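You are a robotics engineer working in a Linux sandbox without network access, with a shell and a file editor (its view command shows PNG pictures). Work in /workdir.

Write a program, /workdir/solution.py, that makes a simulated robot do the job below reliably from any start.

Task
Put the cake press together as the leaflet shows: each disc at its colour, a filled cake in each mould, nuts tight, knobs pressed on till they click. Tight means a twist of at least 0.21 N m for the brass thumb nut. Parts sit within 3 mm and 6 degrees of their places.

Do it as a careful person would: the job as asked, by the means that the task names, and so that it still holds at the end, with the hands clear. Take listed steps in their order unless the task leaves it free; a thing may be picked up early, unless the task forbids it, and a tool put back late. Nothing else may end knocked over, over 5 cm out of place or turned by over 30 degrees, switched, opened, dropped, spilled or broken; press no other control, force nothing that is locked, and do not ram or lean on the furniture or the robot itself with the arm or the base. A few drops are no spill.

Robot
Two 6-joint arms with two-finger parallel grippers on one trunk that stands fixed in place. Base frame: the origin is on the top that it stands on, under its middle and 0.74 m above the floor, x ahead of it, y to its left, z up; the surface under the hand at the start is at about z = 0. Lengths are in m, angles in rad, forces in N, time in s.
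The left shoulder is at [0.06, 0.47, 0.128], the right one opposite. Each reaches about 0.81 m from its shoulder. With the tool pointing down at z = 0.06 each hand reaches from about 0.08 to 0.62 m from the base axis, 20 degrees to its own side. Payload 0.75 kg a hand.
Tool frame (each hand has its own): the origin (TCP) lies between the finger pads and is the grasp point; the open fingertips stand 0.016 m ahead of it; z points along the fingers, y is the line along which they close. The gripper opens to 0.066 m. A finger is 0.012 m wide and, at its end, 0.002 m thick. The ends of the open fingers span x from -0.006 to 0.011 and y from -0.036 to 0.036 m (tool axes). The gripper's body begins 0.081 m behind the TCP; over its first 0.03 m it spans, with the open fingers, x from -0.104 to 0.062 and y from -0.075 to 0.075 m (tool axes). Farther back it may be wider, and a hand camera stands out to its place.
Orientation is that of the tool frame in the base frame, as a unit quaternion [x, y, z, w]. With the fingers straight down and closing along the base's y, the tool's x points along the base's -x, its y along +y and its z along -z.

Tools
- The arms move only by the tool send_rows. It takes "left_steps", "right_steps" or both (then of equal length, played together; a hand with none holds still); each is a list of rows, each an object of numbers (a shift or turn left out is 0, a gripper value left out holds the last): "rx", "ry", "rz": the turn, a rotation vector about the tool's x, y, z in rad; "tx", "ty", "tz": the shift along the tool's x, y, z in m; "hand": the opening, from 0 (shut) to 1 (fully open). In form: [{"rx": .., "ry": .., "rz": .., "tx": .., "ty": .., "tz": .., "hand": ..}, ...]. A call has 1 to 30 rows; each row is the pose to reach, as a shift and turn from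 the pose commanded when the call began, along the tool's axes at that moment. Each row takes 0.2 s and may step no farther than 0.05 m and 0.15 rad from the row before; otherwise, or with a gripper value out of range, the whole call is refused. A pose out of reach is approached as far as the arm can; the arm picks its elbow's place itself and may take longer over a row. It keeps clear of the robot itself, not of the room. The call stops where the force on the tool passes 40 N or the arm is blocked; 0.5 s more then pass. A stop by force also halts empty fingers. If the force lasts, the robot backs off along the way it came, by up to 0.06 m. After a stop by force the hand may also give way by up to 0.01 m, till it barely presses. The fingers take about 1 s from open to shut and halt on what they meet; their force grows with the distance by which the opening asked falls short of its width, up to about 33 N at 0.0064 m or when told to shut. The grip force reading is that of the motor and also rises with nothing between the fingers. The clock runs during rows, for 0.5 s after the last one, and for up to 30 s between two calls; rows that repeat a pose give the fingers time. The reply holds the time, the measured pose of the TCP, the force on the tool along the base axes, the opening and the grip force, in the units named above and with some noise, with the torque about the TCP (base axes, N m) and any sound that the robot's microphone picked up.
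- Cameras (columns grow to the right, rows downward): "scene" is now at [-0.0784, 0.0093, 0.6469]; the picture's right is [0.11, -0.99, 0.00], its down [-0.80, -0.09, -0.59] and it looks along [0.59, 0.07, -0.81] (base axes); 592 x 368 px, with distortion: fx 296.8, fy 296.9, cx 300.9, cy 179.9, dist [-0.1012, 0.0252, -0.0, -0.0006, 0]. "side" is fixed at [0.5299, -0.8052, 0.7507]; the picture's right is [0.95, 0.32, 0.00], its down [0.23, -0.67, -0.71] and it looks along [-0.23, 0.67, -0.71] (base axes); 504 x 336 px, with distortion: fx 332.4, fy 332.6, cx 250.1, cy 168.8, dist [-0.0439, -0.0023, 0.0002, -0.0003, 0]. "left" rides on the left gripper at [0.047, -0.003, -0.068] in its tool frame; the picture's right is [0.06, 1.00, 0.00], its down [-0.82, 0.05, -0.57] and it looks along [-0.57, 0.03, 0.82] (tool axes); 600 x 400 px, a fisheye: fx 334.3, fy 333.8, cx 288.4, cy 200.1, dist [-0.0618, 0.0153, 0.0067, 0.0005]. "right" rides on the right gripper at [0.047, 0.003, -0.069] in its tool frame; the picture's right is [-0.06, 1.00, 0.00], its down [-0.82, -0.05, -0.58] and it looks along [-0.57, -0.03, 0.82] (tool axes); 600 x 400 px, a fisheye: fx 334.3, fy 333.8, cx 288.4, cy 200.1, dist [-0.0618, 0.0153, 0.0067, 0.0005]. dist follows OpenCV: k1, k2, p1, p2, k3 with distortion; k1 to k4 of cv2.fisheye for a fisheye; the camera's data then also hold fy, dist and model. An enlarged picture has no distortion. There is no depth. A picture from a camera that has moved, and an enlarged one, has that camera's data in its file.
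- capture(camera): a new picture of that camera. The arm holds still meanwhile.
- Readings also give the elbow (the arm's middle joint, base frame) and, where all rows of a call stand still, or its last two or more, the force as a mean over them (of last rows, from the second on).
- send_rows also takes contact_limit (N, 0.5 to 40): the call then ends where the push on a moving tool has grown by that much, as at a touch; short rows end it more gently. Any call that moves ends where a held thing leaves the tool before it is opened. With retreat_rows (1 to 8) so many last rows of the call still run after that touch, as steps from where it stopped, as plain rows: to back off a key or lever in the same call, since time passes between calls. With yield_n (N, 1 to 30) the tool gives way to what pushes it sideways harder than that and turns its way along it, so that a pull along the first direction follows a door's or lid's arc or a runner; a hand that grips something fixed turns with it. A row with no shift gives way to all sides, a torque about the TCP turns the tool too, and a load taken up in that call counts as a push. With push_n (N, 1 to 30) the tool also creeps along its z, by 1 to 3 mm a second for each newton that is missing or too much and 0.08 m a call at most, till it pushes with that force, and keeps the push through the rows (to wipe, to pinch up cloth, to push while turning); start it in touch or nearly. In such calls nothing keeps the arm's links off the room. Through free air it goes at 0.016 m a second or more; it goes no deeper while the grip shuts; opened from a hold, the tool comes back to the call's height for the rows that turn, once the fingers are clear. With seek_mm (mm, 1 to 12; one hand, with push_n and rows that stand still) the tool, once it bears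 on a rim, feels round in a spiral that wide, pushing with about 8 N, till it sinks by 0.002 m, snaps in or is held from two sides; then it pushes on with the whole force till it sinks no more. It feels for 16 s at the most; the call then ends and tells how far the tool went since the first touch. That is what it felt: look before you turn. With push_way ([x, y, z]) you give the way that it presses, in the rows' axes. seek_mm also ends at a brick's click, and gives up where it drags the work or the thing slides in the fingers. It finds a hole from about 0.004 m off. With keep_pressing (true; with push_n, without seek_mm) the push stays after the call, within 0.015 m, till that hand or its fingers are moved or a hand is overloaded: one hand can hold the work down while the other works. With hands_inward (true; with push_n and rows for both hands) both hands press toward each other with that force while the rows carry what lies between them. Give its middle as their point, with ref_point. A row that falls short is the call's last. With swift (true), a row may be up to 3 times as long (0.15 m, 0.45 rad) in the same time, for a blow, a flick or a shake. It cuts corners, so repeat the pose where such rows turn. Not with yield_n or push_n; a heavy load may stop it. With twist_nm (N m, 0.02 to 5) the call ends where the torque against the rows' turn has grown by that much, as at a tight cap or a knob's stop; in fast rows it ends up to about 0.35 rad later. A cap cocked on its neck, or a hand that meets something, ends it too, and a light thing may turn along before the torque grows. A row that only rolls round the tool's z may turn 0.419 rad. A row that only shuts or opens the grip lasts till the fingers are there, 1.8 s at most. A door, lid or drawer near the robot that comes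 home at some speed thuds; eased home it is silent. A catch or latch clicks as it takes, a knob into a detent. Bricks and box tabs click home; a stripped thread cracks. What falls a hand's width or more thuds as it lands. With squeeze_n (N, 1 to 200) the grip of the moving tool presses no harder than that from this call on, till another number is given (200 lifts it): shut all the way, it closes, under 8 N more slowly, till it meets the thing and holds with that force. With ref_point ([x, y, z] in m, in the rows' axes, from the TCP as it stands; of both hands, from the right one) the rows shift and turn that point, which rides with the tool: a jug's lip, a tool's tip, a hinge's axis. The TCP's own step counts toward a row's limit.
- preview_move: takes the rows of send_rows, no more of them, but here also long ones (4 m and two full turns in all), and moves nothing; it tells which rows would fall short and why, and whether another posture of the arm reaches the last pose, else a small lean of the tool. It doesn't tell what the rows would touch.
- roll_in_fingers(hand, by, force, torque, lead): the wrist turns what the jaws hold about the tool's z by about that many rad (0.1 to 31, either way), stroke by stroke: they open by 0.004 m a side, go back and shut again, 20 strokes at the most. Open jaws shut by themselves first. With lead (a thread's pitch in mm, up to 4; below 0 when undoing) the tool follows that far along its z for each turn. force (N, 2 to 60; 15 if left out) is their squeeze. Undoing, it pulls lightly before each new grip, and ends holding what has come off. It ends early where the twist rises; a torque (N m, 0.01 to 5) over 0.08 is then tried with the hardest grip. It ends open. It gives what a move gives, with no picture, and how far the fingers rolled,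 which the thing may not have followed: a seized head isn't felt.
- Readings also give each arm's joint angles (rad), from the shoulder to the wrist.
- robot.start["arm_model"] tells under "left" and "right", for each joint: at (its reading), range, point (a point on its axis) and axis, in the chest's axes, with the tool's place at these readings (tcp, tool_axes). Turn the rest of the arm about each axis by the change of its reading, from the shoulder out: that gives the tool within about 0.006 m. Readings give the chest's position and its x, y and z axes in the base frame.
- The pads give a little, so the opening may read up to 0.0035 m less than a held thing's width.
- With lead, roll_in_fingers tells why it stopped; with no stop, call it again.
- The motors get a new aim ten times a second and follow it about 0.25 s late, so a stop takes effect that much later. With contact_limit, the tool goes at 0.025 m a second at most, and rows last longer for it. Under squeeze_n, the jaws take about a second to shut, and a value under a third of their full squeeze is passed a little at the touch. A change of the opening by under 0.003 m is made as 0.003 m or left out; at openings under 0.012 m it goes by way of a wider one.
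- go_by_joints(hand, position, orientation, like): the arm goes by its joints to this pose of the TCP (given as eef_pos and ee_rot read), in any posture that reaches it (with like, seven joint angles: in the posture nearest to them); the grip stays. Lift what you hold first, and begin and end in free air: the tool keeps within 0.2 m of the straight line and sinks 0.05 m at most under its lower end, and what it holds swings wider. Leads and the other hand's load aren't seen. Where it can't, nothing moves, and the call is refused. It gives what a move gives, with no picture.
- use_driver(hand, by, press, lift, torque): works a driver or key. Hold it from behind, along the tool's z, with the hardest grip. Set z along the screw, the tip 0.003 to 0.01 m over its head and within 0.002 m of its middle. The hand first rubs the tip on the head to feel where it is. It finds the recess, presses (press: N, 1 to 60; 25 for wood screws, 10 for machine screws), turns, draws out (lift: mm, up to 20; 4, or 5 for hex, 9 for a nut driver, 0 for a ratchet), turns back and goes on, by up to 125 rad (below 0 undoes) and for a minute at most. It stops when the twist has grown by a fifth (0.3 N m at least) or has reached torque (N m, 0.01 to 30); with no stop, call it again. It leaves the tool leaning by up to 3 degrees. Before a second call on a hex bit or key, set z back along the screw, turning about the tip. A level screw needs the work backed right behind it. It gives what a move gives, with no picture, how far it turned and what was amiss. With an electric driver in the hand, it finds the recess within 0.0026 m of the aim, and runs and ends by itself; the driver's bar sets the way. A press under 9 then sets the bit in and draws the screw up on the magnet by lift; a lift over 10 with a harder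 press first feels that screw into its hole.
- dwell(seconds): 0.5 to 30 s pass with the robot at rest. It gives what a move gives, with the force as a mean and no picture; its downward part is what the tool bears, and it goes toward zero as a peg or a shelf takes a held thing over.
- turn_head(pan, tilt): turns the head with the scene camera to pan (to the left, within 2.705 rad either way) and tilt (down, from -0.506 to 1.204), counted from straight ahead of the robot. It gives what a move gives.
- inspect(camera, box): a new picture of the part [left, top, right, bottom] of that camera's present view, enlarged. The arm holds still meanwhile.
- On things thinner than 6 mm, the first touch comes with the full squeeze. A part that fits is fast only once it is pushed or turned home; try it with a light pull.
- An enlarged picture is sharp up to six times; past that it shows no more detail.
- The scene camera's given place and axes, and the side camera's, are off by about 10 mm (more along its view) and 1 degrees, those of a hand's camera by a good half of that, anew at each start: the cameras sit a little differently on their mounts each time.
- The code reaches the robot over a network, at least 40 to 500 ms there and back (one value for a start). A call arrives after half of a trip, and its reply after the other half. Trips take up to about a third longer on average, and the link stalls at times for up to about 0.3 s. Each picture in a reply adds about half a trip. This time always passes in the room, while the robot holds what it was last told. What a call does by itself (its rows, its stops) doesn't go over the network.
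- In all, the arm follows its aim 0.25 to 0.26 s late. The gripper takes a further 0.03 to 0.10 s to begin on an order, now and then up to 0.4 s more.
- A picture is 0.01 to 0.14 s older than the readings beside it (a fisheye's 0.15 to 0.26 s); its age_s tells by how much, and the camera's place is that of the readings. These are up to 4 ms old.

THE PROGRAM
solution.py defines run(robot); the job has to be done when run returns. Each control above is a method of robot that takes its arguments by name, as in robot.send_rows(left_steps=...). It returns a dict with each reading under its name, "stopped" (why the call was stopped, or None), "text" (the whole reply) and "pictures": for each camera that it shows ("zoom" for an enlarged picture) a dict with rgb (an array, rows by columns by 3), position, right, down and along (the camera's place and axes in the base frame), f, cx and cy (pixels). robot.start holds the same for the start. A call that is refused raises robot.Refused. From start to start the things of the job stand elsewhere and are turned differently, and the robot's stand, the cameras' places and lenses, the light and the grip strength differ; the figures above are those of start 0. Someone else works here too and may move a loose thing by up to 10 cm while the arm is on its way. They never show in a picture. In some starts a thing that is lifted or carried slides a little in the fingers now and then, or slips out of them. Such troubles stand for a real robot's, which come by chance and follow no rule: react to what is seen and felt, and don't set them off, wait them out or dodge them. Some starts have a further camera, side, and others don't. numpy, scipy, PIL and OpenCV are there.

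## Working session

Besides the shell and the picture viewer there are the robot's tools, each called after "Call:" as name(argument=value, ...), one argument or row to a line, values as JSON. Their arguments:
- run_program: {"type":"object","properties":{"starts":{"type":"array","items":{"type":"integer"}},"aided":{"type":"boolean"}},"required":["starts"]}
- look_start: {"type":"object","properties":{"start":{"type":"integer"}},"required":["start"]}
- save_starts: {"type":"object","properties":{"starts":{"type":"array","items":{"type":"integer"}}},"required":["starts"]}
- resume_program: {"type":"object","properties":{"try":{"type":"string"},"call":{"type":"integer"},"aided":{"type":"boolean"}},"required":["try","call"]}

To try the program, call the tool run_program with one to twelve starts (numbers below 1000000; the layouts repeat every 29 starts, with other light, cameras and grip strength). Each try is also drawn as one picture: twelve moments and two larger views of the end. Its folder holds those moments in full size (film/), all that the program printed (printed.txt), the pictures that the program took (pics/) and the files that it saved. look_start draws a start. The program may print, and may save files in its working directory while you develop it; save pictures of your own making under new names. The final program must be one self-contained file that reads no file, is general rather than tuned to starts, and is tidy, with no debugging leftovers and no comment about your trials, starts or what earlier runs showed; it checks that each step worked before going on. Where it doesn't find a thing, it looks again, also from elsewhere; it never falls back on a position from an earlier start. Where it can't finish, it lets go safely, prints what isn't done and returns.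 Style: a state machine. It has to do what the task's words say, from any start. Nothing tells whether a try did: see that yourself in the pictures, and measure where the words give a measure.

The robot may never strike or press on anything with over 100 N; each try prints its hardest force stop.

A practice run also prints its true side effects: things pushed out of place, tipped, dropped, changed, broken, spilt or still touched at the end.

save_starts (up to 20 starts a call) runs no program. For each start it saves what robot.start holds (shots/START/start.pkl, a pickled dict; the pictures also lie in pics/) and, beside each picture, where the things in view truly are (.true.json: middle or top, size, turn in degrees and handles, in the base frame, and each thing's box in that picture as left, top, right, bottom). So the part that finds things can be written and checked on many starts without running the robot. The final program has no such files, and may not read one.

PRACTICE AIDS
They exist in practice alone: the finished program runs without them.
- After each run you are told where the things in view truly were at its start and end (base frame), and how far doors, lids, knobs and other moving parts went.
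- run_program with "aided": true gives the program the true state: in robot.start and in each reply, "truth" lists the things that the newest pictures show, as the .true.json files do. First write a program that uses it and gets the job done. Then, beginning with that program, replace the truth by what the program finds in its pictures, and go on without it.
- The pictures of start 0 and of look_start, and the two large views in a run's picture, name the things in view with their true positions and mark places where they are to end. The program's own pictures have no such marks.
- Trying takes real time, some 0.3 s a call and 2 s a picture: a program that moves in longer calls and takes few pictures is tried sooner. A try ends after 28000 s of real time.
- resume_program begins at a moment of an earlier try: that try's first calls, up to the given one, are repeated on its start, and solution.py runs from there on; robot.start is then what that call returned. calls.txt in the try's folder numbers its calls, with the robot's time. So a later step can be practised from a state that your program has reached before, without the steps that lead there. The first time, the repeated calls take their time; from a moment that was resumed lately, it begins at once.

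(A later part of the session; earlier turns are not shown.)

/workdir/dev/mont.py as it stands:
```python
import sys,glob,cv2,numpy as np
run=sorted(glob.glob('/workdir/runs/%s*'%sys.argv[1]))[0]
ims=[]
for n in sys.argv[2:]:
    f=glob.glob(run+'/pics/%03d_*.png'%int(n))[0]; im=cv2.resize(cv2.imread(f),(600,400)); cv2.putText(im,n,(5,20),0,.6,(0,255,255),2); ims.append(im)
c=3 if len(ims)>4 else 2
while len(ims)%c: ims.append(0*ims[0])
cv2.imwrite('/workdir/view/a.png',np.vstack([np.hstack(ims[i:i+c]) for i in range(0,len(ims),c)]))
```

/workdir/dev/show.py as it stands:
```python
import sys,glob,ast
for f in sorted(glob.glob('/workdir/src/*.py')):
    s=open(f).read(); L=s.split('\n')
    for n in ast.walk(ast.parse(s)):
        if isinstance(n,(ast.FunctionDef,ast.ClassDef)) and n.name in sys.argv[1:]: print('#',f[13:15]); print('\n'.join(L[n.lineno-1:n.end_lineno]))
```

View /workdir/runs/084_start200/film.png

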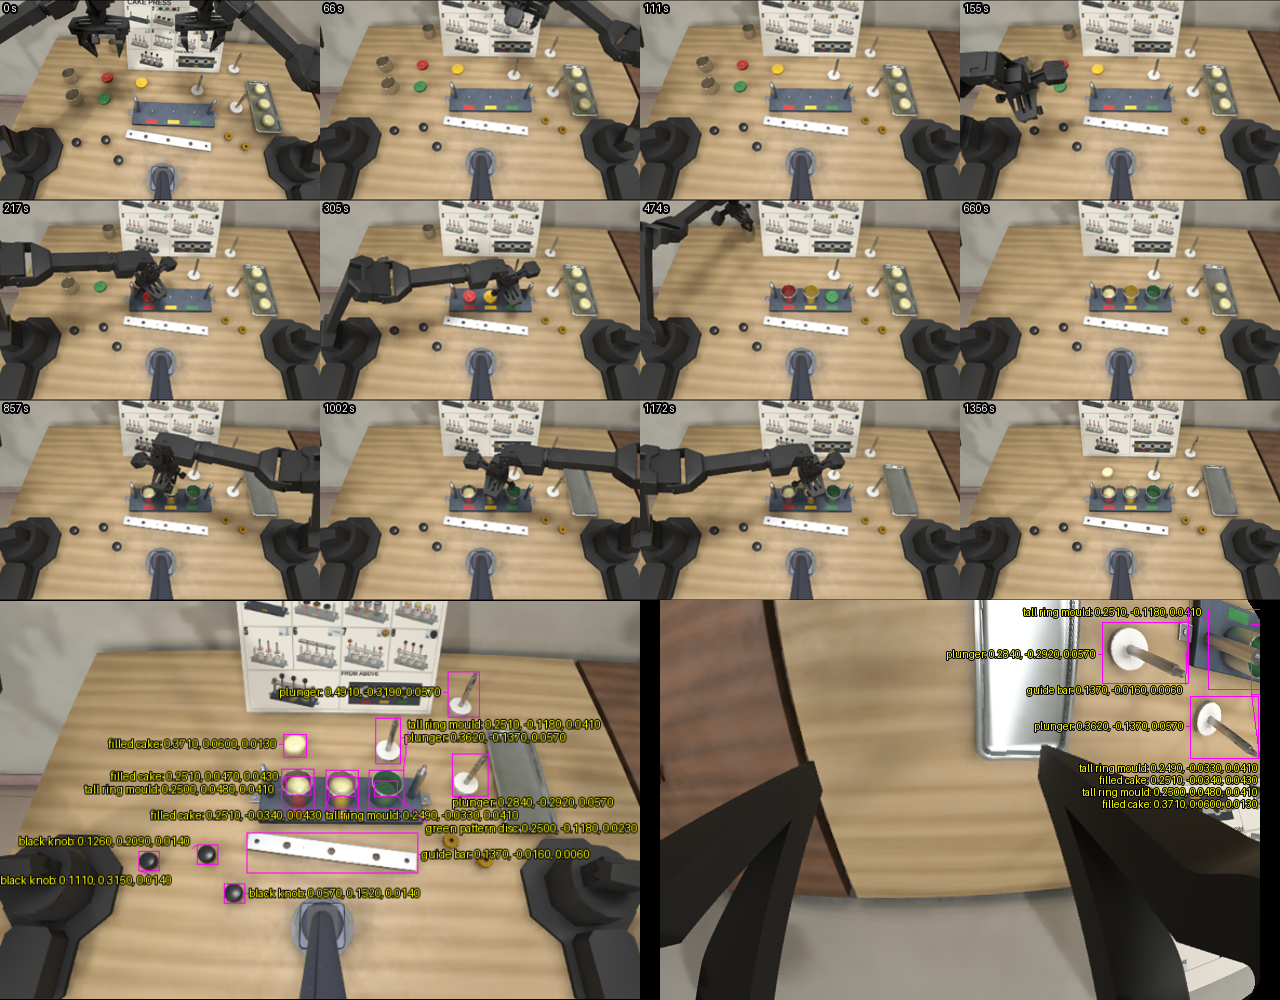

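Call:
run_program(
  starts=[197,200],
  aided=true,
)

```text
start 197: the program ran to its end; ended at 2264 s after 1200 calls; force stops 0; side effects: none; picture: runs/085_start197/film.png
truly, at the start (base frame, m): red pattern disc middle [0.324, 0.206, 0.007], turned 163.0 degrees; tall ring mould middle [0.222, 0.417, 0.025], turned -89.0 degrees; filled cake middle [0.215, -0.351, 0.017], turned -91.0 degrees; plunger middle [0.133, -0.228, 0.057], turned 43.0 degrees; yellow pattern disc middle [0.406, 0.21, 0.007], turned -162.0 degrees; tall ring mould middle [0.374, 0.306, 0.025], turned -76.0 degrees; filled cake middle [0.29, -0.353, 0.017], turned -21.0 degrees; plunger middle [0.233, -0.226, 0.057], turned -109.0 degrees; green pattern disc middle [0.288, 0.309, 0.007], turned -126.0 degrees; tall ring mould middle [0.528, 0.316, 0.025], turned 23.0 degrees; filled cake middle [0.365, -0.354, 0.017], turned 49.0 degrees; plunger middle [0.419, -0.235, 0.057], turned -20.0 degrees; guide bar middle [0.377, -0.025, 0.006], turned -99.0 degrees; black knob middle [0.112, 0.215, 0.014], turned 42.0 degrees; black knob middle [0.059, 0.304, 0.014], turned -89.0 degrees; black knob middle [0.187, 0.354, 0.014], turned -87.0 degrees
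truly, at the end (base frame, m): red pattern disc middle [0.25, 0.098, 0.023], turned 120.0 degrees; tall ring mould middle [0.251, -0.067, 0.041], turned -33.0 degrees; filled cake middle [0.25, 0.014, 0.043], turned -65.0 degrees; plunger middle [0.249, 0.014, 0.113], turned 45.0 degrees; tall ring mould middle [0.25, 0.014, 0.041], turned -116.0 degrees; filled cake middle [0.25, -0.068, 0.043], turned 18.0 degrees; plunger middle [0.251, -0.067, 0.113], turned -2.0 degrees; green pattern disc middle [0.25, -0.067, 0.023], turned -153.0 degrees; tall ring mould middle [0.249, 0.097, 0.041], turned -16.0 degrees; filled cake middle [0.249, 0.097, 0.043], turned 103.0 degrees; plunger middle [0.249, 0.096, 0.113], turned 44.0 degrees; guide bar middle [0.25, 0.014, 0.108], turned -90.0 degrees; black knob middle [0.249, 0.096, 0.171], turned 111.0 degrees; black knob middle [0.251, -0.067, 0.171], turned -107.0 degrees; black knob middle [0.249, 0.014, 0.171], turned -26.0 degrees; brass thumb nut middle [0.25, -0.123, 0.123], turned -110.0 degrees
Setback in CARRY: the right arm was stopped: stopped in row 14 (right hand): the held thing left the tool; the commanded pose is now the measured one

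start 200: the program ran to its end; ended at 2268 s after 1069 calls; force stops 0; side effects: none; picture: runs/085_start200/film.png
truly, at the start (base frame, m): red pattern disc middle [0.415, 0.262, 0.007], turned -28.0 degrees; tall ring mould middle [0.294, 0.369, 0.025], turned 10.0 degrees; filled cake middle [0.225, -0.411, 0.017], turned -91.0 degrees; plunger middle [0.284, -0.292, 0.057], turned 113.0 degrees; yellow pattern disc middle [0.391, 0.105, 0.007], turned -47.0 degrees; tall ring mould middle [0.404, 0.423, 0.025], turned 60.0 degrees; filled cake middle [0.3, -0.413, 0.017], turned -21.0 degrees; plunger middle [0.362, -0.137, 0.057], turned -54.0 degrees; green pattern disc middle [0.304, 0.253, 0.007], turned -61.0 degrees; tall ring mould middle [0.605, 0.257, 0.025], turned 80.0 degrees; filled cake middle [0.375, -0.414, 0.017], turned 49.0 degrees; plunger middle [0.491, -0.319, 0.057], turned -167.0 degrees; guide bar middle [0.137, -0.016, 0.006], turned -97.0 degrees; black knob middle [0.057, 0.152, 0.014], turned -65.0 degrees; black knob middle [0.126, 0.209, 0.014], turned -71.0 degrees; black knob middle [0.111, 0.315, 0.014], turned -169.0 degrees
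truly, at the end (base frame, m): red pattern disc middle [0.249, 0.047, 0.023], turned -51.0 degrees; tall ring mould middle [0.25, -0.035, 0.041], turned -40.0 degrees; filled cake middle [0.251, -0.035, 0.043], turned -39.0 degrees; plunger middle [0.25, -0.034, 0.113], turned 144.0 degrees; yellow pattern disc middle [0.25, -0.036, 0.023], turned -69.0 degrees; tall ring mould middle [0.25, 0.047, 0.041], turned 9.0 degrees; filled cake middle [0.25, -0.117, 0.043], turned 35.0 degrees; plunger middle [0.25, -0.117, 0.113], turned -43.0 degrees; green pattern disc middle [0.251, -0.117, 0.023], turned -89.0 degrees; tall ring mould middle [0.251, -0.117, 0.041], turned -179.0 degrees; filled cake middle [0.25, 0.046, 0.043], turned 97.0 degrees; plunger middle [0.25, 0.047, 0.113], turned -117.0 degrees; guide bar middle [0.25, -0.035, 0.108], turned -90.0 degrees; black knob middle [0.25, 0.047, 0.171], turned 14.0 degrees; black knob middle [0.25, -0.034, 0.171], turned -131.0 degrees; black knob middle [0.25, -0.117, 0.171], turned 132.0 degrees
```

```bash
cd /workdir/dev; sed -n '/# -- States/,/def approach/p' ../src/70_machine.py; python show.py view_cake verify_cake level_cake inspect
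```

```text
    # -- States --------------------------------------------------------------

    def clear_view(self):
        for arm in self.arms:
            arm.read(self.robot.go_by_joints(hand=arm.hand, position=park_pose(arm)[:3, 3].tolist(),
                                             orientation=[0, 1, 0, 0]))
        self.robot.turn_head(pan=0.0, tilt=HEAD_TILT)
        return State.SURVEY

    def survey(self):
        bench = self.bench
        first = bench.plate is None
        self.use(None)
        plan = bench.overview()
        bench.loose = [part for part in bench.loose
                       if (part.match and bench.on_plate(part)) or bench.confirms(plan, part)]
        if first:
            bench.read_marks(plan)
            bench.find_leaflet(plan)
        bench.take_stock(plan)
        if first:
            bench.find_tray()
        return State.CALIBRATE

    def calibrate(self):
        for arm in self.arms[::-1]:
            if len(arm.geometry.sightings) >= 5:
                continue
            self.use(arm)
            pictures = []
            for opening in (0.02, FULL_OPENING):
                arm.open(opening)
                pictures.append((arm.capture(), arm.opening))
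            arm.geometry.learn_mount(pictures)
            for view in self.lookouts():
                limit = (9 if len(arm.geometry.sightings) < 1 else 3) * DEG
                trials = twists(rx=span(limit, 0.5 * DEG), ry=span(limit, 0.5 * DEG),
                                rz=span(limit / 2, 1.5 * DEG), z=span(limit / 12, 0.012))
                landmarks = [self.bench.plate, *self.bench.loose]
                motion, match, covariance = register(landmarks, view, view.camera, [0.02] * 3 + [0.1] * 3,
                                                     self.bench.things, trials, 3, 3)
                if match > 0.5:
                    arm.geometry.learn(arm.readings, inverse(motion) @ view.camera, covariance)
            if len(arm.geometry.sightings) < 5:
                raise Setback(f"the {arm.hand} hand's camera did not make out the table")
        return State.SEARCH

    def search(self):
        """Looks with the hands for whatever the head has not found."""
        for arm in self.arms:
            if not self.bench.complete:
                self.use(arm)
                for view in itertools.chain([arm.look()], self.lookouts()):
                    self.bench.take_stock(from_above([view]))
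                    if self.bench.complete:
                        break
        return State.CHOOSE

    def choose(self):
        bench = self.bench
        jobs = [job for job in JOBS if job not in bench.seated]
        if not jobs:
            return State.INSPECT
        kind, index = self.job = jobs[0]
        if self.setbacks[self.job] >= PATIENCE:
            return State.GIVE_UP
        parts = [part for part in bench.loose if part.kind is kind]
        if kind is DISC:
            parts = [part for part in parts
                     if np.argmin([hue_gap(part.colour, mark) for mark in bench.marks]) == index]
        if kind is CAKE and self.transfer and self.transfer.part in parts and bench.on_plate(self.transfer.part):
            return State.VIEW_CAKE
        self.transfer = parts and plan_transfer(self.arms, bench, parts, index, self.failures)
        if not self.transfer:
            raise Setback(f"no {kind.name} can be taken")
        return State.APPROACH

    def approach(self):
# 70
    def view_cake(self):
        """Brings the hand that can look into the mould most steeply over it."""
        mould = self.receiver()
        stance = easiest_pick(self.arms, mould, self.bench.all_but(mould, self.transfer.part))
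        if stance is None:
            raise Setback("no hand gets over the mould")
        self.stance = stance
        self.use(stance.arm)
        self.arm.open(stance.opening)
        self.travel(self.arm, shifted(stance.gate, 0.025 * UP))
        return State.VERIFY_CAKE
# 70
    def verify_cake(self):
        cake, mould, view = self.transfer.part, self.receiver(), self.arm.look()
        before = mould.frame
        self.find_receiver(view)
        self.stance = replace(self.stance, way=mould.frame @ inverse(before) @ self.stance.way)
        seen = cake_in(mould, view)
        if seen is None:
            self.bench.loose.remove(cake)
            raise Setback("there is no cake in the mould")
        cake.frame = seen.frame
        error = length(seen.place - self.transfer.goal[:3, 3])
        if self.nudges and seen.match > 0.6 and error < CAKE.leeway:
            return State.ACCEPT
        self.nudges += 1
        if self.nudges <= NUDGES:
            return State.LEVEL_CAKE if seen.match <= 0.6 and self.nudges % 2 else State.CENTRE_CAKE
        if seen.match > 0.6 and error < 0.003:
            return State.ACCEPT
        self.nudges = 0
        raise Setback("the cake does not lie right in its mould")
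# 70
    def level_cake(self):
        """A cake that hangs askew in its mould looks off centre: the fingertips press that side down."""
        arm, cake, seat = self.arm, self.transfer.part, self.transfer.goal[:3, 3]
        top = self.fingertips_at(seat + 0.012 * unit(cake.place - seat) + (CAKE.height + 0.002) * UP)
        arm.open(0)
        for height in (0.035, 0, 0.035):
            arm.move_straight(shifted(top, height * UP))
        return State.VIEW_CAKE
# 70
    def inspect(self):
        """A last look at the whole press, with the hands clear."""
        self.use(None)
        plan = self.bench.overview()
        for (kind, index), part in self.bench.seated.items():
            if kind in (BAR, NUT, KNOB) and not self.bench.confirms(plan, part):
                print(f"Not confirmed by the last look: {kind.name} {index + 1}")
        return State.DONE
```

```bash
cd /workdir/dev; cat ../src/50_bench.py; cat ../runs/084_start200/calls.txt | awk '{print $1,$2,$4}' | sed -n '340,380p' | tr '\n' ';'
```

```text
# ---------------------------------------------------------------------------
# What stands where on the table
# ---------------------------------------------------------------------------

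class Bench:
    """The plate, the fixtures and the parts, as last seen."""

    def __init__(self, robot):
        self.robot = robot
        self.stand = Thing(STAND, np.eye(4))
        self.plate = None
        self.marks = []
        self.furniture = [self.stand, Thing(MAST, MAST_POSE), Thing(WALL, np.eye(4))]
        self.loose = []
        self.seated = {}
        self.ghosts = []   # what looked like parts, but was not there at a closer look
        self.head_error = np.eye(4)
        self.first_levels = None   # the first overview, to tell what has changed since

    @property
    def fixtures(self):
        return [*self.furniture, self.plate, *self.seated.values()]

    @property
    def things(self):
        return self.fixtures + self.loose

    @property
    def complete(self):
        return not any(self.missing(kind) for kind in KINDS)

    def all_but(self, *excepted):
        return [thing for thing in self.things if thing not in excepted]

    def seat_of(self, kind, index):
        return self.plate.frame @ upright(0, kind.places[index] * MM, kind.seat)

    def strays(self, part, index):
        """How far the foot and the top of a part stand beside the axis of its seat."""
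        return apply(part.frame, [0 * UP, part.kind.height * UP])[:, :2] - self.seat_of(part.kind, index)[:2, 3]

    def on_plate(self, part):
        return self.plate.distance(part.place * (1, 1, 0) + 0.005 * UP) < 0

    def missing(self, kind):
        """How many parts of a kind are neither in place nor known to lie on the table."""
        return len(kind.places) - sum(thing.kind is kind for thing in self.things)

    def enlarged(self, box):
        view = View(self.robot.inspect(camera="scene", box=[int(edge) for edge in box])["pictures"]["zoom"])
        view.camera = self.head_error @ view.given
        return view

    def overview(self):
        """The table from above, pieced together from enlarged pictures of the head's camera."""
        size = View(self.robot.start["pictures"]["scene"]).size
        corners = [np.array(corner) * size * 0.317 for corner in itertools.product(range(3), repeat=2)]
        tiles = [self.enlarged([*corner, *(corner + 0.365 * size)]) for corner in corners]
        if self.plate is None:
            self.find_plate(from_above(tiles))
            for tile in tiles:
                tile.camera = self.head_error @ tile.given
        plan = from_above(tiles)
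        levels = np.log(plan.rgb * plan.gain + 0.05)
        if self.first_levels is None:
            self.first_levels = levels
        plan.changed = unexplained(plan, length(levels - self.first_levels) > 0.6, self.seated.values())
        return plan

    def find_plate(self, plan):
        """Finds the plate and, by it and the feet of the arms, how the head's camera truly sits."""
        shifts = span(0.045, 0.003)
        trials = twists(x=shifts, y=shifts, z=span(0.024, 0.008), rz=span(3 * DEG, DEG))
        motion, match, _ = register([self.stand], plan, upright(0.06, 0), (0.03, 0.03, 0.02, 0, 0, 0.03),
                                    trials=trials, blur=3)
        camera = inverse(motion) @ plan.camera

        bluish = (plan.rgb * plan.gain) @ (-1, 0, 1) > 0
        cover = cv2.blur(np.float32(bluish & ~plan.blocked), (320, 100))
        row, column = np.unravel_index(cover.argmax(), cover.shape)
        x, y, _ = plan.on_level([column, row], 0.016)[0]
        shifts = span(0.03, 0.003)
        trials = twists(x=shifts, y=shifts, rz=span(20 * DEG, DEG))
        plate = measure(Thing(PLATE, upright(x + 0.007, y)), plan, (0.03, 0.03, 0.02, 0.03, 0.03, 0.3),
                        trials=trials, blur=3, tries=3)
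        if min(match, plate.match) < 0.3:
            raise Setback("the base plate was not found")

        x, y, _ = apply(inverse(motion), plate.place)
        placings = ((self.stand.moved(motion), lambda twist: inverse(nudged(camera, twist[:6]))),
                    (plate, lambda twist: inverse(nudged(camera, twist[:6]))
                     @ upright(x + twist[6], y + twist[7], 0, twist[8])))
        outlines, pixels = [], []
        for thing, placing in placings:
            edges = visible_edges(thing, plan, ())
            pixels.append(plan.project(edges[:, :3]))
            outlines.append(Outline(plan, apply(inverse(thing.frame), edges[:, :3]),
                                    edges[:, 3:] @ thing.frame[:3, :3], placing))
        spread = np.array([0.03] * 8 + [1.0])
        twist = least_squares(lambda twist: np.concatenate(
            [(outline.pixels(twist) - seen).ravel() for outline, seen in zip(outlines, pixels)]
            + [twist / spread]), np.zeros(9)).x
        twist, _ = fit(outlines, twist, spread, (5, 4, 3, 3, 2, 2, 1.5))
        self.head_error = nudged(camera, twist[:6]) @ inverse(plan.camera)
        self.plate = Thing(PLATE, upright(x + twist[6], y + twist[7], 0, twist[8]))

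    def read_marks(self, plan):
        patches = [[(MARK_X, y + aside, 16) for aside in range(-12, 13, 4)] for y in STATIONS]
        self.marks = [colour_at(plan, apply(self.plate.frame, np.array(patch) * MM)) for patch in patches]

    def find_leaflet(self, plan):
        """The leaflet leans back behind the plate."""
        guess = Thing(LEAFLET, pose(rotation([0, LEAFLET_LEAN, 0]), (0.52, 0, 0)))
        trials = twists(x=span(0.1, 0.005), y=span(0.2, 0.005), rz=span(9 * DEG, 1.5 * DEG))
        leaflet = measure(guess, plan, (0.1, 0.2, 0, 0, 0, 0.2), trials=trials, blur=4, tries=6)
        if leaflet.match > 0.4:
            self.furniture.append(leaflet)

    def find_tray(self):
        """The tray lies under the row of cakes."""
        cakes = np.array([part.place[:2] for part in self.loose if part.kind is CAKE])
        if len(cakes) == len(CAKE.places):
            way = np.linalg.svd(cakes - cakes.mean(0))[2][0]
            self.furniture.append(Thing(TRAY, upright(*cakes.mean(0), 0, np.arctan2(way[1], way[0]))))

    def confirms(self, plan, part):
        """Whether the plan shows the part where it is thought to be."""
        seen = measure(part, plan, (0.002, 0.002, 0, 0, 0, 0), self.things)
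        return seen.match > 0.5 and length(seen.place - part.place) < 0.003

    def haunted(self, part):
        """Whether a closer look has shown before that no such part is at its place."""
        return any(ghost.kind is part.kind and length(ghost.centre - part.centre) < 0.02 for ghost in self.ghosts)

    def admit(self, found):
        """Adds found parts that are missing and that stand apart from all else, the likeliest first."""
        for part in sorted(found, key=lambda part: (self.haunted(part), -part.match)):
            room = min(0.008, 0.7 * part.kind.middle[2])
            free = all(thing.distance(part.centre) > room for thing in self.things if thing.shape is not TRAY)
            if free and self.missing(part.kind) and (part.match > SURE or not self.haunted(part)):
                self.loose.append(part)

    def take_stock(self, plan):
        """Adds what the plan shows of the missing parts."""
        floors = self.fixtures + [part for part in self.loose if part.kind is BAR]
        found = [part for kind in filter(self.missing, KINDS) for part in find_upright(plan, kind, floors)]
        self.admit(part for part in found if part.match > SURE)
        if not self.complete:
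            self.admit(found + find_strays(plan, list(filter(self.missing, KINDS)), self.things))
340 723.8 go_by_joints;341 728.9 send_rows;342 729.2 capture;343 732.1 send_rows;344 732.4 capture;345 735.3 send_rows;346 738.5 send_rows;347 740.9 send_rows;348 741.2 capture;349 742.5 go_by_joints;350 746.5 send_rows;351 746.9 capture;352 748.1 go_by_joints;353 753.6 send_rows;354 754.0 capture;355 755.2 go_by_joints;356 757.9 send_rows;357 758.2 capture;358 760.4 send_rows;359 760.7 capture;360 762.7 send_rows;361 764.9 send_rows;362 766.7 send_rows;363 769.8 send_rows;364 772.0 send_rows;365 773.7 send_rows;366 776.5 send_rows;367 778.3 send_rows;368 779.5 send_rows;369 782.1 send_rows;370 784.4 send_rows;371 785.4 go_by_joints;372 787.6 send_rows;373 788.7 go_by_joints;374 794.2 send_rows;375 799.6 send_rows;376 800.0 inspect;377 800.4 inspect;378 800.9 inspect;379 801.4 inspect;380 801.9 inspect;
```

```bash
cd /workdir/dev; python show.py Transfer cake_in easiest_pick centre_cake approach grasp set_down resting_place plan_transfer; python mont.py 084_start200 357 359 388 407 427 441
```

```text
# 35
def cake_in(mould, view):
    """The cake that lies in the mould, where the view shows it, or None if the mould is empty."""
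    cake = Thing(SUNK_CAKE, upright(*mould.place[:2], CAKE.seat), CAKE)
    colour = colour_at(view, apply(cake.frame, Shape().circle(12, 24).points))
    if colour.max() < 0.25 or hue_gap(colour, PASTRY) > 0.09:
        return None
    return measure(cake, view.unshaded(), (0.003, 0.003, 0, 0, 0, 0), [Thing(MOULD_MOUTH, mould.frame)],
                   trials=twists(x=span(0.004, 0.001), y=span(0.004, 0.001)))
# 60
def easiest_pick(arms, part, obstacles):
    """The best stance of either arm at a part, or None."""
    stances = [(pick_stance(arm, part, grip, obstacles), grip.lean) for grip in grips_on(part) for arm in arms]
    return min(stances, key=lambda pair: pair[0].cost + 10 * lean_cost(pair[1]) if pair[0] else np.inf)[0]
# 60
class Transfer:
    """One trip of a part in one hand: to its seat (final), or to a free spot for a new grip."""

    part: Thing
    grip: Grip
    pick: Stance
    goal: np.ndarray
    final: bool
    cost: float
    brace: Stance = None
# 60
def resting_place(arms, bench, transfer):
    """Where the part of a transfer can best be put down again: where it was taken from, or at a free spot."""
    part = transfer.part

    def cost(frame):
        stance = place_stance(transfer.pick.arm, transfer.grip, frame, False, bench.things)
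        return stance.cost + DETOUR * (frame is not part.frame) if stance else np.inf

    if part.kind is BAR:
        return part.frame
    frames = [part.frame] * (part.kind is not CAKE and not bench.on_plate(part)) + stopovers(arms, bench, part)
    return min(frames, key=cost, default=part.frame)
# 60
def plan_transfer(arms, bench, parts, index, failures):
    """The first trip of the cheapest way for one of the parts to its seat, or None.

    failures counts how often each grip has gone wrong with each arm.
    """
    kind = parts[0].kind
    seat = bench.seat_of(kind, index)
    parts = [part for part in parts if length(part.place[:2] - seat[:2, 3]) < 0.03] or parts
    braces = {arm: brace_stance(other, bench, index) for arm, other in (arms, arms[::-1]) if kind is KNOB}

    @cache
    def seating(grip, arm):
        unfit = grip.makeshift or grip.lean not in LEANS or (kind is NUT and grip.lean)
        if unfit or (kind is KNOB and not braces[arm]):
            return None
        stance = place_stance(arm, grip, seat, True, with_brace(bench.things, braces.get(arm)))
        return stance and replace(stance, cost=stance.cost + 7 * (kind is not CAKE) * lean_cost(grip.lean))

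    def first_trip(part, stops):
        frames, options = [part.frame, *stops, seat], list(itertools.product(grips_on(part), arms))
        stances = []
        for frame in frames:
            if frame is seat or (frame is part.frame and perched(part, seat)):
                stances.append([seating(*option) for option in options])
            else:
                stances.append([pick_stance(arm, replace(part, frame=frame), grip, bench.all_but(part))
                                for grip, arm in options])
            if not any(stances[0]):
                return None
        costs = np.array([[stance.cost + failures[grip, arm] ** 2 + 3 * grip.makeshift if stance else np.inf
                           for stance, (grip, arm) in zip(row, options)] for row in stances])
        trips = costs[:, None] + costs + DETOUR
        (cost, *_), (stop, *_) = dijkstra(trips.min(-1), indices=len(stops) + 1, return_predecessors=True)
        if cost == np.inf:
            return None
        choice = trips[0, stop].argmin()
        (grip, arm), final = options[choice], frames[stop] is seat
        return Transfer(part, grip, stances[0][choice], frames[stop], final, cost - DETOUR,
                        braces.get(arm) if final else None)

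    def cheapest(transfers):
        return min(filter(None, transfers), key=lambda transfer: transfer.cost, default=None)

    best = cheapest(first_trip(part, []) for part in parts)
    if kind is BAR or (best and (kind is CAKE or best.cost < DETOUR + 0.5)):
        return best
    return cheapest(first_trip(part, stopovers(arms, bench, part)) for part in parts)
# 70
    def approach(self):
        self.stance = self.transfer.pick
        self.use(self.stance.arm)
        self.arm.open(self.stance.opening)
        self.travel(self.arm, self.stance.gate)
        if self.transfer.final and perched(self.transfer.part, self.transfer.goal):
            return State.VERIFY
        if self.find_part():
            self.arm.settle(shifted(self.stance.gate, (0.005 - HOVER) * UP), 1.2 * MM)
            if self.find_part():
                return State.GRASP
        self.setbacks[self.job] += 1
        return State.CHOOSE
# 70
    def grasp(self):
        arm, part = self.arm, self.transfer.part
        arm.settle(self.stance.tool, 0.8 * MM)
        arm.shut(part.kind.squeeze)
        if not arm.grips(self.transfer.grip.width):
            raise Setback(f"the fingers missed the {part.kind.name}")
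        self.bench.loose.remove(part)
        if part.kind is CAKE:
            part = replace(part, shape=HELD_CAKE, frame=pose(axes_of(part.axis, arm.tool[:3, 1]), part.place))
        arm.held = self.grasped = part.moved(inverse(arm.tool))
        arm.held.frame[1, 3] = 0
        arm.move_straight(shifted(arm.tool, 0.015 * UP))
        return State.BRACE_ROD if self.transfer.brace else State.CARRY
# 70
    def set_down(self):
        """Feels the way down to the table with a part that is not made out in the fingers."""
        arm = self.arm
        arm.sink_till_touch(arm.tool[2, 3] - self.stance.tool[2, 3])
        self.hand_over()
        return State.RELEASE
# 70
    def centre_cake(self):
        """Rocks the mould on its disc to all sides, so that its wall sweeps the cake to the disc's middle."""
        arm, stance, mould, seat = self.arm, self.stance, self.receiver(), self.transfer.goal[:3, 3]
        way, shift = unit(seat - self.transfer.part.place), (seat - mould.place) * (1, 1, 0)
        arm.settle(stance.tool, 0.8 * MM)
        arm.shut(200)
        for quarters in (2, 1, 3, 0):
            side = rotation(quarters * np.pi / 2 * UP) @ way
            rocked = pose(rotation(4 * DEG * np.cross(UP, side)), seat + 0.0012 * side + 0.003 * UP)
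            arm.move_straight(rocked @ shifted(stance.tool, shift - seat))
            arm.push(arm.tool, 1.5 * side)
        mould.frame = shifted(mould.frame, shift)
        arm.settle(shifted(stance.tool, shift), 0.8 * MM, 3)
        arm.open(stance.opening)
        arm.move_straight(stance.gate)
        return State.VIEW_CAKETraceback (most recent call last):
  File "/workdir/dev/mont.py", line 5, in <module>
    f=glob.glob(run+'/pics/%03d_*.png'%int(n))[0]; im=cv2.resize(cv2.imread(f),(600,400)); cv2.putText(im,n,(5,20),0,.6,(0,255,255),2); ims.append(im)
      ~~~~~~~~~~~~~~~~~~~~~~~~~~~~~~~~~~~~~~~~^^^
IndexError: list index out of range
```

```bash
cd /workdir/dev; sed -n '/^class Arm/,$p' ../src/40_arm.py | sed -n '1,400p' | grep -v "^$" | head -150
```

```text
class Arm:
    """One arm. Its aims allow for sag and friction; its poses and joints are the true ones."""
    def __init__(self, robot, hand):
        self.robot, self.hand = robot, hand
        self.side = np.sign(SHOULDERS[hand][1])
        self.shoulder = upright(*np.array(SHOULDERS[hand]) * MM, 0.128)
        self.held = None      # a part, with its pose in the tool's frame
        self.command = None   # the pose last commanded, from the shoulder
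        self.clicked = False  # whether it has heard something snap home
        self.read(robot.start)
        given = View(robot.start["pictures"][hand]).given
        self.geometry = Geometry(self.shoulder, inverse(self.shoulder @ self.read_pose) @ given)
    def read(self, reply):
        matrix = Rotation.from_quat(reply[self.hand + "_ee_rot"]).as_matrix()
        self.read_pose = inverse(self.shoulder) @ pose(matrix, reply[self.hand + "_eef_pos"])
        coarse = np.delete(reply[self.hand + "_joint angles"], 2) * np.where(JOINT_AXES @ UP, -self.side, 1)
        frames = joint_frames(coarse)
        rest = self.read_pose[:3, 3] - frames[6, :3, 3]
        self.readings = coarse + np.linalg.lstsq(levers(frames, frames[6, :3, 3]).T, rest, rcond=0.02)[0]
        self.opening = reply[self.hand + "_gripper_width"]
        self.squeeze = reply[self.hand + "_gripper_force"]
        self.clicked |= any(sound in str(reply.get("heard")) for sound in ("snap", "click"))
        return reply
    @property
    def load(self):
        return self.held.kind.mass if self.held else 0.0
    @property
    def joints(self):
        return self.readings + self.geometry.slack(self.readings, self.load)
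    @property
    def base(self):
        return self.geometry.base
    @property
    def limits(self):
        return np.array([JOINT_LOW, JOINT_HIGH]) + self.geometry.zeros
    @property
    def tool(self):
        return self.base @ joint_frames(self.joints)[6]
    def joints_for(self, tool):
        return joints_at(inverse(self.base) @ tool)
    def aim(self, joints, sense):
        """The command that brings the joints there as they turn in the given senses."""
        readings = self.geometry.readings_for(joints, self.load)
        torques = gravity_torques(readings, self.load)
        play = PLAY + PLAY_UNDER_LOAD * np.abs(torques)
        return joint_frames(readings - DROOP - SOFTNESS * torques + sense * play)[6]
    def relax(self):
        """Commands the arm to stay where it is without pressing on anything."""
        aim = self.aim(self.joints, 0)
        goal = self.shoulder @ aim
        self.read(self.robot.go_by_joints(hand=self.hand, position=goal[:3, 3].tolist(),
                                          orientation=Rotation.from_matrix(goal[:3, :3]).as_quat().tolist()))
        self.command = aim
    def send(self, aims, opening=None, **options):
        """Sends one row for each aim; an aim of None holds the command."""
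        if self.command is None:
            self.relax()
        rows = []
        for aim in aims:
            step = np.eye(4) if aim is None else inverse(self.command) @ aim
            rows.append(dict(zip(ROW_KEYS, difference(step, np.eye(4)).tolist())))
            if opening is not None:
                rows[-1]["hand"] = float(np.clip(opening / FULL_OPENING, 0, 1))
        reply = self.read(self.robot.send_rows(**{self.hand + "_steps": rows}, **options))
        if reply["stopped"] or "push_n" in options or "out of reach" in reply["text"]:
            self.command = None
        elif aims[-1] is not None:
            self.command = aims[-1]
        return reply
    def follow(self, path):
        """Moves smoothly through joint angles that lie close together."""
        path = np.vstack([self.joints, np.clip(path, *self.limits)])
        tools = joint_frames(path)[:, 6]
        steps = np.array([difference(after, before) for before, after in zip(tools, tools[1:])])
        turns = np.abs(np.diff(path, axis=0))
        times = np.r_[0, np.cumsum(np.maximum.reduce([length(steps[:, :3]) / 0.022, length(steps[:, 3:]) / 0.075,
                                                      turns.max(1) / 0.075]) + 1e-9)]
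        count = int(max(times[-1], 20 * np.sqrt(min(turns.sum(0).max(), 1)))) + 1
        if count > 28:
            half = np.searchsorted(times, times[-1] / 2)
            self.follow(path[1:half + 1])
            self.follow(path[half + 1:])
            return
        share = np.linspace(0, 1, count + 1)
        rows = np.array([np.interp(share ** 2 * (3 - 2 * share) * times[-1], times, angles) for angles in path.T]).T
        senses = np.sign(np.diff(rows, axis=0)) * (turns.sum(0) > LEAST_TURN)
        aims = [self.aim(joints, sense) for joints, sense in zip(rows[1:], senses)]
        reply = self.send(aims + [aims[-1], self.aim(rows[-1], 0)], swift=True)
        if reply["stopped"]:
            raise Setback(f"the {self.hand} arm was stopped: {reply['stopped']}")
    def move_straight(self, goal):
        start = self.tool
        way = difference(goal, start)
        way[3:] *= np.abs(way[3:]) > 0.004
        count = int(max(length(way[:3]) / 0.01, length(way[3:]) / 0.03)) + 1
        self.follow([self.joints_for(nudged(start, way * (step + 1) / count)) for step in range(count)])
    def settle(self, goal, tolerance, tries=5):
        """Moves to the goal again and again till the tool is that close beside it."""
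        for _ in range(tries):
            error = difference(goal, self.tool)
            if length(error[:2]) < tolerance and abs(error[2]) < tolerance + MM and length(error[3:]) < 0.012:
                return
            self.move_straight(goal)
        error = difference(goal, self.tool)
        if length(error[:2]) > tolerance + 0.003 or abs(error[2]) > 0.008:
            raise Setback(f"the {self.hand} hand does not get where it should")
    def push(self, tool, force):
        """Pushes from that pose of the tool with about that force."""
        joints = self.joints_for(tool)
        frames = joint_frames(joints)
        torques = levers(frames, frames[6, :3, 3]) @ force
        sense = np.clip(torques / min(1, 0.3 * length(force)), -1, 1)
        return self.send([self.aim(joints + torques / STIFFNESS, sense)] * 3, swift=True)
    def sink_till_touch(self, depth=0.3, force=6):
        """Lets the tool sink under a light push till it rests on something, or by the depth."""
        start, sunk = self.tool, 0.0
        while sunk < depth:
            self.push(shifted(start, -sunk * UP), -force * UP)
            before, sunk = sunk, start[2, 3] - self.tool[2, 3]
            if sunk < before + MM:
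                return
    def roll(self, angle, step, sink=0.0, **options):
        """Turns the last joint by the angle, a step in each row, while the tool sinks."""
        joints, count = self.joints, int(abs(angle) / step) + 1
        turns = self.joints_for(shifted(self.tool, -sink * UP)) - joints
        turns[5] = angle
        sense = np.sign(turns) * (np.abs(turns) > LEAST_TURN)
        return self.send([self.aim(joints + turns * (row + 1) / count, sense) for row in range(count)],
                         swift=True, **options)
    def open(self, opening):
        self.send([None] * 2, opening, squeeze_n=200)
    def shut(self, force):
        self.send([None] * 4, 0.0, squeeze_n=force)
    @property
    def empty(self):
        """Whether shut fingers have met each other."""
        return self.opening < 0.002
    def grips(self, width):
        return 0.75 * width - 0.002 < self.opening < width + 0.002 and self.squeeze > 0.6
    def capture(self):
        return View(self.robot.capture(camera=self.hand)["pictures"][self.hand])
    def look(self):
        """A picture from the hand, with its true pose and the fingers masked."""
        view = self.capture()
        view.camera = self.tool @ self.geometry.mount
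        points = finger_edges(self.opening).points
        mask = np.zeros(view.blocked.shape, np.uint8)
        for side in (-1, 1):
            finger = points[side * points[:, 1] > 0]
            root = [(x, side * (self.opening / 2 + y), -0.055) for x in (-0.029, 0.027) for y in (0.005, 0.03)]
```

```bash
cd /workdir/dev; grep -n "MAST" ../src/*.py; sed -n '1,175p' ../src/60_plan.py
```

```text
../src/25_parts.py:72:MAST = Shape().box((-18, 18), (-18, 18), (0, 600))
../src/25_parts.py:73:MAST_POSE = pose(rotation([0, -18.8 * DEG, 0]), (-0.003, 0, 0.105))
../src/50_bench.py:15:        self.furniture = [self.stand, Thing(MAST, MAST_POSE), Thing(WALL, np.eye(4))]


# ---------------------------------------------------------------------------
# Planning grasps and ways
# ---------------------------------------------------------------------------

DOWNWARD = np.diag([-1.0, 1.0, -1.0])
PAD = np.array([0.002, 0.0, 0.012])   # the middle of what the fingers grip with, in the tool's frame
TIP = 0.0158
TIP_MIDDLE = np.array([0.0033, 0.0, TIP])
AMPLE = 0.016                         # more clearance than this is no better
HOVER = 0.025
CEILING = 0.4                         # the tool climbs no higher on its ways
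EASY_REACH = 0.56                     # farther out the arm no longer keeps its height well
DETOUR = 4.0                          # what setting a part down on the way costs
LEANS = np.arange(-30, 41, 10) * DEG   # of the tool against a part's axis
ALL_LEANS = np.arange(-170, 181, 10) * DEG
BRACE_PAD = np.array([0.002, 0.0, 0.005])
BRACE_LEAN = 78.5 * DEG               # the lower edges of the fingers lie flat on the bar
BRACE_HEIGHT = 0.1255                 # of the pads, with the fingers just over the bar


def finger_balls():
    """Balls on the skin of one finger, with y counted from the inner face of its tip."""
    heights = (-60, -48, -37, -15, 15)
    sides = ((-29, -27, -20.6, -12.8, -1.7), (27, 27, 18.7, 14.4, 8.3), (6, 6, 6, 4, 1), (28, 28, 26, 16, 1.5))
    balls = []
    for z in (15, 10, 4, -3, -10, -18, -27, -37, -48, -60):
        back, front, inner, outer = (np.interp(z, heights, side) for side in sides)
        for x in np.linspace(back, front, int((front - back) / 9) + 2):
            balls += [(x, y, z, 0.8) for y in np.linspace(inner, outer, int((outer - inner) / 12) + 2)]
    return np.array(balls) * MM


FINGER_BALLS = finger_balls()
RAIL = ((-32, 31), (-75, 75), (-102, -70))
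BRACKET = ((-102, -30), (-24, 24), (-140, -84))
BRACKET_END = ((-120, -90), (-24, 24), (-140, -98))
LENS = ((28, 62), (-15, 15), (-100, -65))
HAND_BALLS = np.vstack([balls_in(*RAIL, 12), balls_in(*BRACKET, 14), balls_in(*BRACKET_END, 14), balls_in(*LENS, 9),
                        np.array([(0, 0, z, 42) for z in (-130, -165, -200)]) * MM])
ARM_FOOT = Shape().cylinder(115, -128, -42)   # what the robot keeps its hand out of, from the shoulder
GRIPPER = (Shape().box(*RAIL).box(*BRACKET).box(*BRACKET_END).box(*LENS).cylinder(42, -240, -100)
           .box((-29, 27), (-45, 45), (-70, -37)).box((-21, 19), (-43, 43), (-37, -15))
           .box((-13, 15), (-33, 33), (-15, 0)).box((-7, 12), (-25, 25), (0, 16)))


def gripper_balls(opening):
    finger = FINGER_BALLS + (0, opening / 2, 0, 0)
    return np.vstack([finger, finger * (1, -1, 1, 1), HAND_BALLS])


def clearances(arm, postures, balls, obstacles, floor=0):
    """How far balls that ride on the tool, and the forearm, stay from the obstacles."""
    frames = arm.base @ joint_frames(postures)
    tools, elbows, wrists = frames[:, 6], frames[:, None, 2, :3, 3], frames[:, None, 4, :3, 3]
    forearms = wrists + np.linspace(0.1, 1, 8)[:, None] * (elbows - wrists)
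    centres = np.hstack([balls[:, :3] @ tools[:, :3, :3].transpose(0, 2, 1) + tools[:, None, :3, 3], forearms])
    radii = np.r_[balls[:, 3], np.full(8, 0.042)]
    heights = centres[..., 2] - radii - floor
    gaps = np.where((radii > 0.005) | (heights < MM), heights, 2 * AMPLE)
    middles = centres.mean(0)
    sweeps = length(centres - middles).max(0) + radii
    for thing in obstacles:
        near = thing.distance(middles) < sweeps + 2 * AMPLE
        if near.any():
            gaps[:, near] = np.minimum(gaps[:, near], thing.distance(centres[:, near]) - radii[near])
    return np.minimum(gaps.min(1), 2 * AMPLE)


def wrists_at(arm, tools):
    """Where the wrist is, from the shoulder, for poses of the tool."""
    return ((inverse(arm.base) @ tools) @ (0, 0, -HAND, 1))[..., :3]


def within_reach(arm, tools):
    """Which poses of the tool the arm can take."""
    wrists = wrists_at(arm, tools)
    joints, (low, high) = arm.joints_for(tools), arm.limits
    return (length(wrists) < REACH) & (length(wrists[..., :2]) > 0.1) & ((low < joints) & (joints < high)).all(-1)


@dataclass(frozen=True)
class Grip:
    """How a kind of part is held: at a lean against its axis, and maybe in a makeshift way."""

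    kind: Kind
    lean: float = 0.0
    wide: bool = False      # across its widest piece
    shallow: bool = False   # with the edges of the fingers only, which keeps them off what is behind it

    @property
    def makeshift(self):
        return self.wide or self.shallow

    @property
    def width(self):
        return 2 * self.kind.ring[0] if self.wide else self.kind.width

    @cached_property
    def tool(self):
        """The tool's pose in the frame of the part."""
        kind = self.kind
        pad = np.array([{NUT: 0.0, CAKE: 0.0026}.get(kind, PAD[0]), 0, PAD[2]])
        height = kind.middle[2] if self.wide else kind.hold + TIP - PAD[2]
        if abs(self.lean) > np.pi / 2:
            height = min(height, kind.height - (height if kind is CAKE else 0.008))
        across = upright((0.009 - pad[0]) * self.shallow, 0, height, np.pi / 2 * (kind is BAR))
        return across @ pose(rotation([0, -self.lean, 0]) @ DOWNWARD) @ pose(place=-pad)


def grips_on(part):
    grips = [Grip(part.kind, lean) for lean in (ALL_LEANS if part.fallen else LEANS)]
    if part.kind is PLUNGER:
        grips += [replace(grip, wide=True) for grip in grips[::2] if abs(grip.lean) > 60 * DEG]
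    if part.kind in (NUT, KNOB):
        grips += [Grip(part.kind, lean, shallow=True) for lean in LEANS if lean < 0]
    return grips


def lean_cost(lean):
    return abs(lean) * (1 + 2 * abs(lean))


@dataclass
class Stance:
    """A pose of the tool at a part, and the poses that lead away from it into free air."""

    arm: Arm
    way: np.ndarray
    opening: float
    cost: float

    @property
    def tool(self):
        return self.way[0]

    @property
    def gate(self):
        return self.way[-1]


def upward(tool, rise):
    return [shifted(tool, z * UP) for z in (0, 0.012, 0.006 + rise / 2, rise)]


def best_stance(arm, ways, openings, obstacles):
    """Of the ways to a part, the one with the most room and the least strain on the arm, or None."""
    ways = np.array(ways)
    ways = ways[within_reach(arm, ways).all(1) & (ways[:, 0, 2, 2] < 0)]
    if not len(ways):
        return None
    postures = arm.joints_for(ways)
    stretch = np.maximum(length(wrists_at(arm, ways)).mean(1) - EASY_REACH, 0) / 0.015
    slant = np.arccos(np.minimum(-ways[:, 0, 2, 2], 1))
    strain = 0.25 * np.abs(postures[:, 0, 5]) + 0.5 * np.abs(postures[:, 0, 3]) + stretch ** 2 + 2.5 * lean_cost(slant)
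    best = None
    for narrowing, opening in enumerate(np.minimum(openings, FULL_OPENING)):
        if best is None or best.cost > 2 * narrowing:
            joints, balls = postures.reshape(-1, 6), gripper_balls(opening)
            room = np.minimum(clearances(arm, joints - arm.geometry.zeros, balls, [Thing(ARM_FOOT, arm.base)], -1),
                              clearances(arm, joints, balls, obstacles)).reshape(len(ways), -1)
            costs = strain + 2 * narrowing + 12 * np.maximum(1 - room[:, 1:].min(1) / AMPLE, 0) ** 2
            costs[room.min(1) < 0.001] = np.inf
            if costs.min() < (best.cost if best else np.inf):
                best = Stance(arm, ways[costs.argmin()], opening, costs.min())
    return best


def headings(kind):
    """The turns about a part's axis that leave it looking the same."""
    return [upright(0, 0, 0, angle * DEG) for angle in range(0, 360, 180 if kind is BAR else 10)]


def pick_stance(arm, part, grip, obstacles):
```

```bash
cd /workdir/dev; ls body*; cat $(ls -t body*.py | head -1); sed -n 55,75p ../src/25_parts.py; sed -n '/^def climb/,/^def brace_stance/p' ../src/60_plan.py | head -90; sed -n '/^def begin/,/^def go/p' harness.py
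```

```text
body.py
body067.pkl
body2.py
body3.py
body4.py
body5.py
body6.py
from harness import *
import re
o=pickle.load(open(sys.argv[1],'rb'))
P=[];Y=[];K=[]
for b,r,lean,head,tools,txt in o:
    m=re.search(r'\(row (\d+): ([^;]*)',txt); k=int(m[1])-5 if m else None
    if m and (k<1 or 'body' not in m[2]): continue
    if k is None: P+=list(tools[4:]); Y+=[0]*5; K+=[(b,r,lean,head,i) for i in range(4,9)]
    else: P+=[tools[k-1],tools[k]]; Y+=[0,1]; K+=[(b,r,lean,head,k-1),(b,r,lean,head,k)]
P=np.array(P);Y=np.array(Y,bool); K=np.array(K); print(len(P),Y.sum())
res=[]
for op in (0,.02,.036,.066):
    B=gripper_balls(op); C=B[:,:3]@P[:,:3,:3].transpose(0,2,1)+P[:,None,:3,3]; z=C[...,2]+.128
    for name,rad in (('cyl',length(C[...,:2])),('oct',np.max([C[...,0]*np.cos(a)+C[...,1]*np.sin(a) for a in np.arange(8)*np.pi/4],0))):
        for R in np.arange(.09,.125,.002):
            for H in np.arange(.06,.1,.004):
                a,b=rad-R,z-H; d=(np.hypot(np.maximum(a,0),np.maximum(b,0))+np.minimum(np.maximum(a,b),0)-B[:,3]).min(1)
                for mg in (0,.004,.008,.012):
                    res.append((((d<mg)!=Y).sum(),((d>=mg)&Y).sum(),op,name,round(R,3),round(H,3),mg))
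res.sort()
for op in (0,.02,.036,.066): print([r for r in res if r[2]==op][:3])
_,_,op,name,R,H,mg=res[0]
B=gripper_balls(op); C=B[:,:3]@P[:,:3,:3].transpose(0,2,1)+P[:,None,:3,3]; z=C[...,2]+.128
rad=length(C[...,:2]) if name=='cyl' else np.max([C[...,0]*np.cos(a)+C[...,1]*np.sin(a) for a in np.arange(8)*np.pi/4],0)
a,b=rad-R,z-H; d=(np.hypot(np.maximum(a,0),np.maximum(b,0))+np.minimum(np.maximum(a,b),0)-B[:,3]).min(1)-mg
print('blocked but model free (mm)',np.percentile(d[Y&(d>0)]*1e3,[25,50,75,90,100]).round(1),'free but model blocked',np.percentile(-d[~Y&(d<0)]*1e3,[25,50,75,90,100]).round(1))
for i in np.argsort(-d*Y)[:12]: print(K[i],round(d[i]*1e3,1))
def stand_shape():
    """The fixed parts of the robot: the feet of the arms and of the head's mast."""
    shape = Shape().cylinder(50, 0, 42, outlined=False).cylinder(31, 0, 107, outlined=False)
    shape.box((-34, 34), (-34, 34), (0, 62))
    for x, y in SHOULDERS.values():
        inward = -np.sign(y)
        shape.cylinder(101, 0, 10, (x, y), outlined=False).cylinder(72, 0, 85, (x, y), outlined=False)
        shape.cylinder(60, 0, 165, (x, y), outlined=False).box((x - 200, x), (y - 55, y + 55), (0, 80))
        shape.line((x - 42, y + inward * 101.3, 0), (x + 42, y + inward * 101.3, 0))
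        shape.line((x - 42, y + inward * 101.3, 0), (x - 88, y + inward * 55.3, 0))
        shape.line((x + 42, y + inward * 101.3, 0), (x + 101.3, y + inward * 42, 0))
        shape.line((x + 101.5, y - 42, 10), (x + 101.5, y + 42, 10))
    return shape


PLATE = plate_shape()
STAND = stand_shape()
MAST = Shape().box((-18, 18), (-18, 18), (0, 600))
MAST_POSE = pose(rotation([0, -18.8 * DEG, 0]), (-0.003, 0, 0.105))
TRAY = tray_shape()
TRAY_FLOOR = 0.004
def climb(arm, tool, height):
    """Joint angles that raise the tool to a height, drawing it in where the reach runs out."""
    postures = []
    for z in np.linspace(0, max(height - tool[2, 3], 0), 12):
        local = inverse(arm.base) @ shifted(tool, z * UP)
        wrist = apply(local, -HAND * UP)
        excess = length(wrist[:2]) - np.sqrt(max(REACH ** 2 - wrist[2] ** 2, 0.01))
        postures.append(joints_at(shifted(local, -max(excess, 0) * unit(wrist * (1, 1, 0)))))
    return np.array(postures)


def plan_way(arm, goal, obstacles):
    """Three legs of joint angles that take the tool up, across and down to the goal, no higher than needed."""
    start = arm.tool
    balls = gripper_balls(arm.opening)
    if arm.held:
        balls = np.vstack([balls, part_balls(arm.held)])
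    ways, lowest = [], max(start[2, 3], goal[2, 3])
    for height in np.arange(lowest, max(lowest + MM, CEILING), 0.015):
        up, down = climb(arm, start, height), climb(arm, goal, height)[::-1]
        across = np.linspace(up[-1], down[0], int(np.abs(down[0] - up[-1]).max() / 0.02) + 2)
        room = clearances(arm, across, balls, obstacles)
        ends = clearances(arm, np.vstack([up, down]), balls, obstacles)
        ways.append((min(room.min(), ends.min() + AMPLE), (up, across, down)))
        if room.min() > 1.2 * AMPLE:
            break
    room, way = max(ways, key=lambda way: way[0])
    if room < 0.006:
        raise Setback(f"no clear way for the {arm.hand} arm")
    return way
def begin(robot,ck=None):
    global LOGF
    LOGF=open('log.txt','w')
    for d in('ov','ck'):
        t='/tmp/dev_runs/%s_%d/%s'%(os.path.basename(os.getcwd()),time.time(),d); os.makedirs(t,exist_ok=True); os.symlink(t,d)
    if ck:
        spy=Spy(robot,int(os.path.basename(ck).split('_')[0])); A,spy.start=load(ck,spy)
        upgrade(A)
        for k,v in dict(failures=Counter(),nudges=0,tight=False).items(): A.__dict__.setdefault(k,v)
    else: spy=Spy(robot); A=Assembly(spy)
    return A,spy
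def go(A,spy,until=lambda A:False):
```

```bash
cd /workdir; cat > solution.py <<'E'
import numpy as np
from scipy.spatial.transform import Rotation as R
def run(robot):
    r=robot.dwell(seconds=0.5); p=np.array(r['right_eef_pos']); M=R.from_quat(r['right_ee_rot']).as_matrix()
    print(p,M.round(2),r['right_joint angles'],r['right_gripper_width'])
    def rows(d,n): return [dict(zip(('tx','ty','tz'),(M.T@np.array(d)*(i+1)).tolist())) for i in range(n)]
    for d in ((0,0,.004),(0,-.002,.004),(.002,0,.004),(0,.002,0),(0,-.004,0)):
        print(d,robot.preview_move(right_steps=rows(d,25))['text'][:420])
    for d in ((0,0,0),(0,0,.01),(0,-.01,.01),(0,-.03,.01),(0,-.1,.1)):
        try:
            r=robot.go_by_joints(hand='right',position=(p+d).tolist(),orientation=R.from_matrix(M).as_quat().tolist()); print(d,r['text'][:150],r['right_eef_pos'])
        except robot.Refused as e: print(d,'refused',e)
        if d==(0,0,.01):
            r=robot.send_rows(right_steps=rows((0,0,.004),25),swift=True); print(r['text'][:400],r['stopped'],r['right_eef_pos']); p=np.array(r['right_eef_pos'])
            for k in range(2):
                r=robot.send_rows(right_steps=rows((0,0,.004),25),swift=True); print(r['text'][:400],r['stopped'],r['right_eef_pos']); p=np.array(r['right_eef_pos'])
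            r=robot.send_rows(right_steps=rows((0,0,0),2),swift=True); print(r['text'][:200],r['stopped'],r['right_eef_pos']); p=np.array(r['right_eef_pos'])
E
```

```text
(no output)
```

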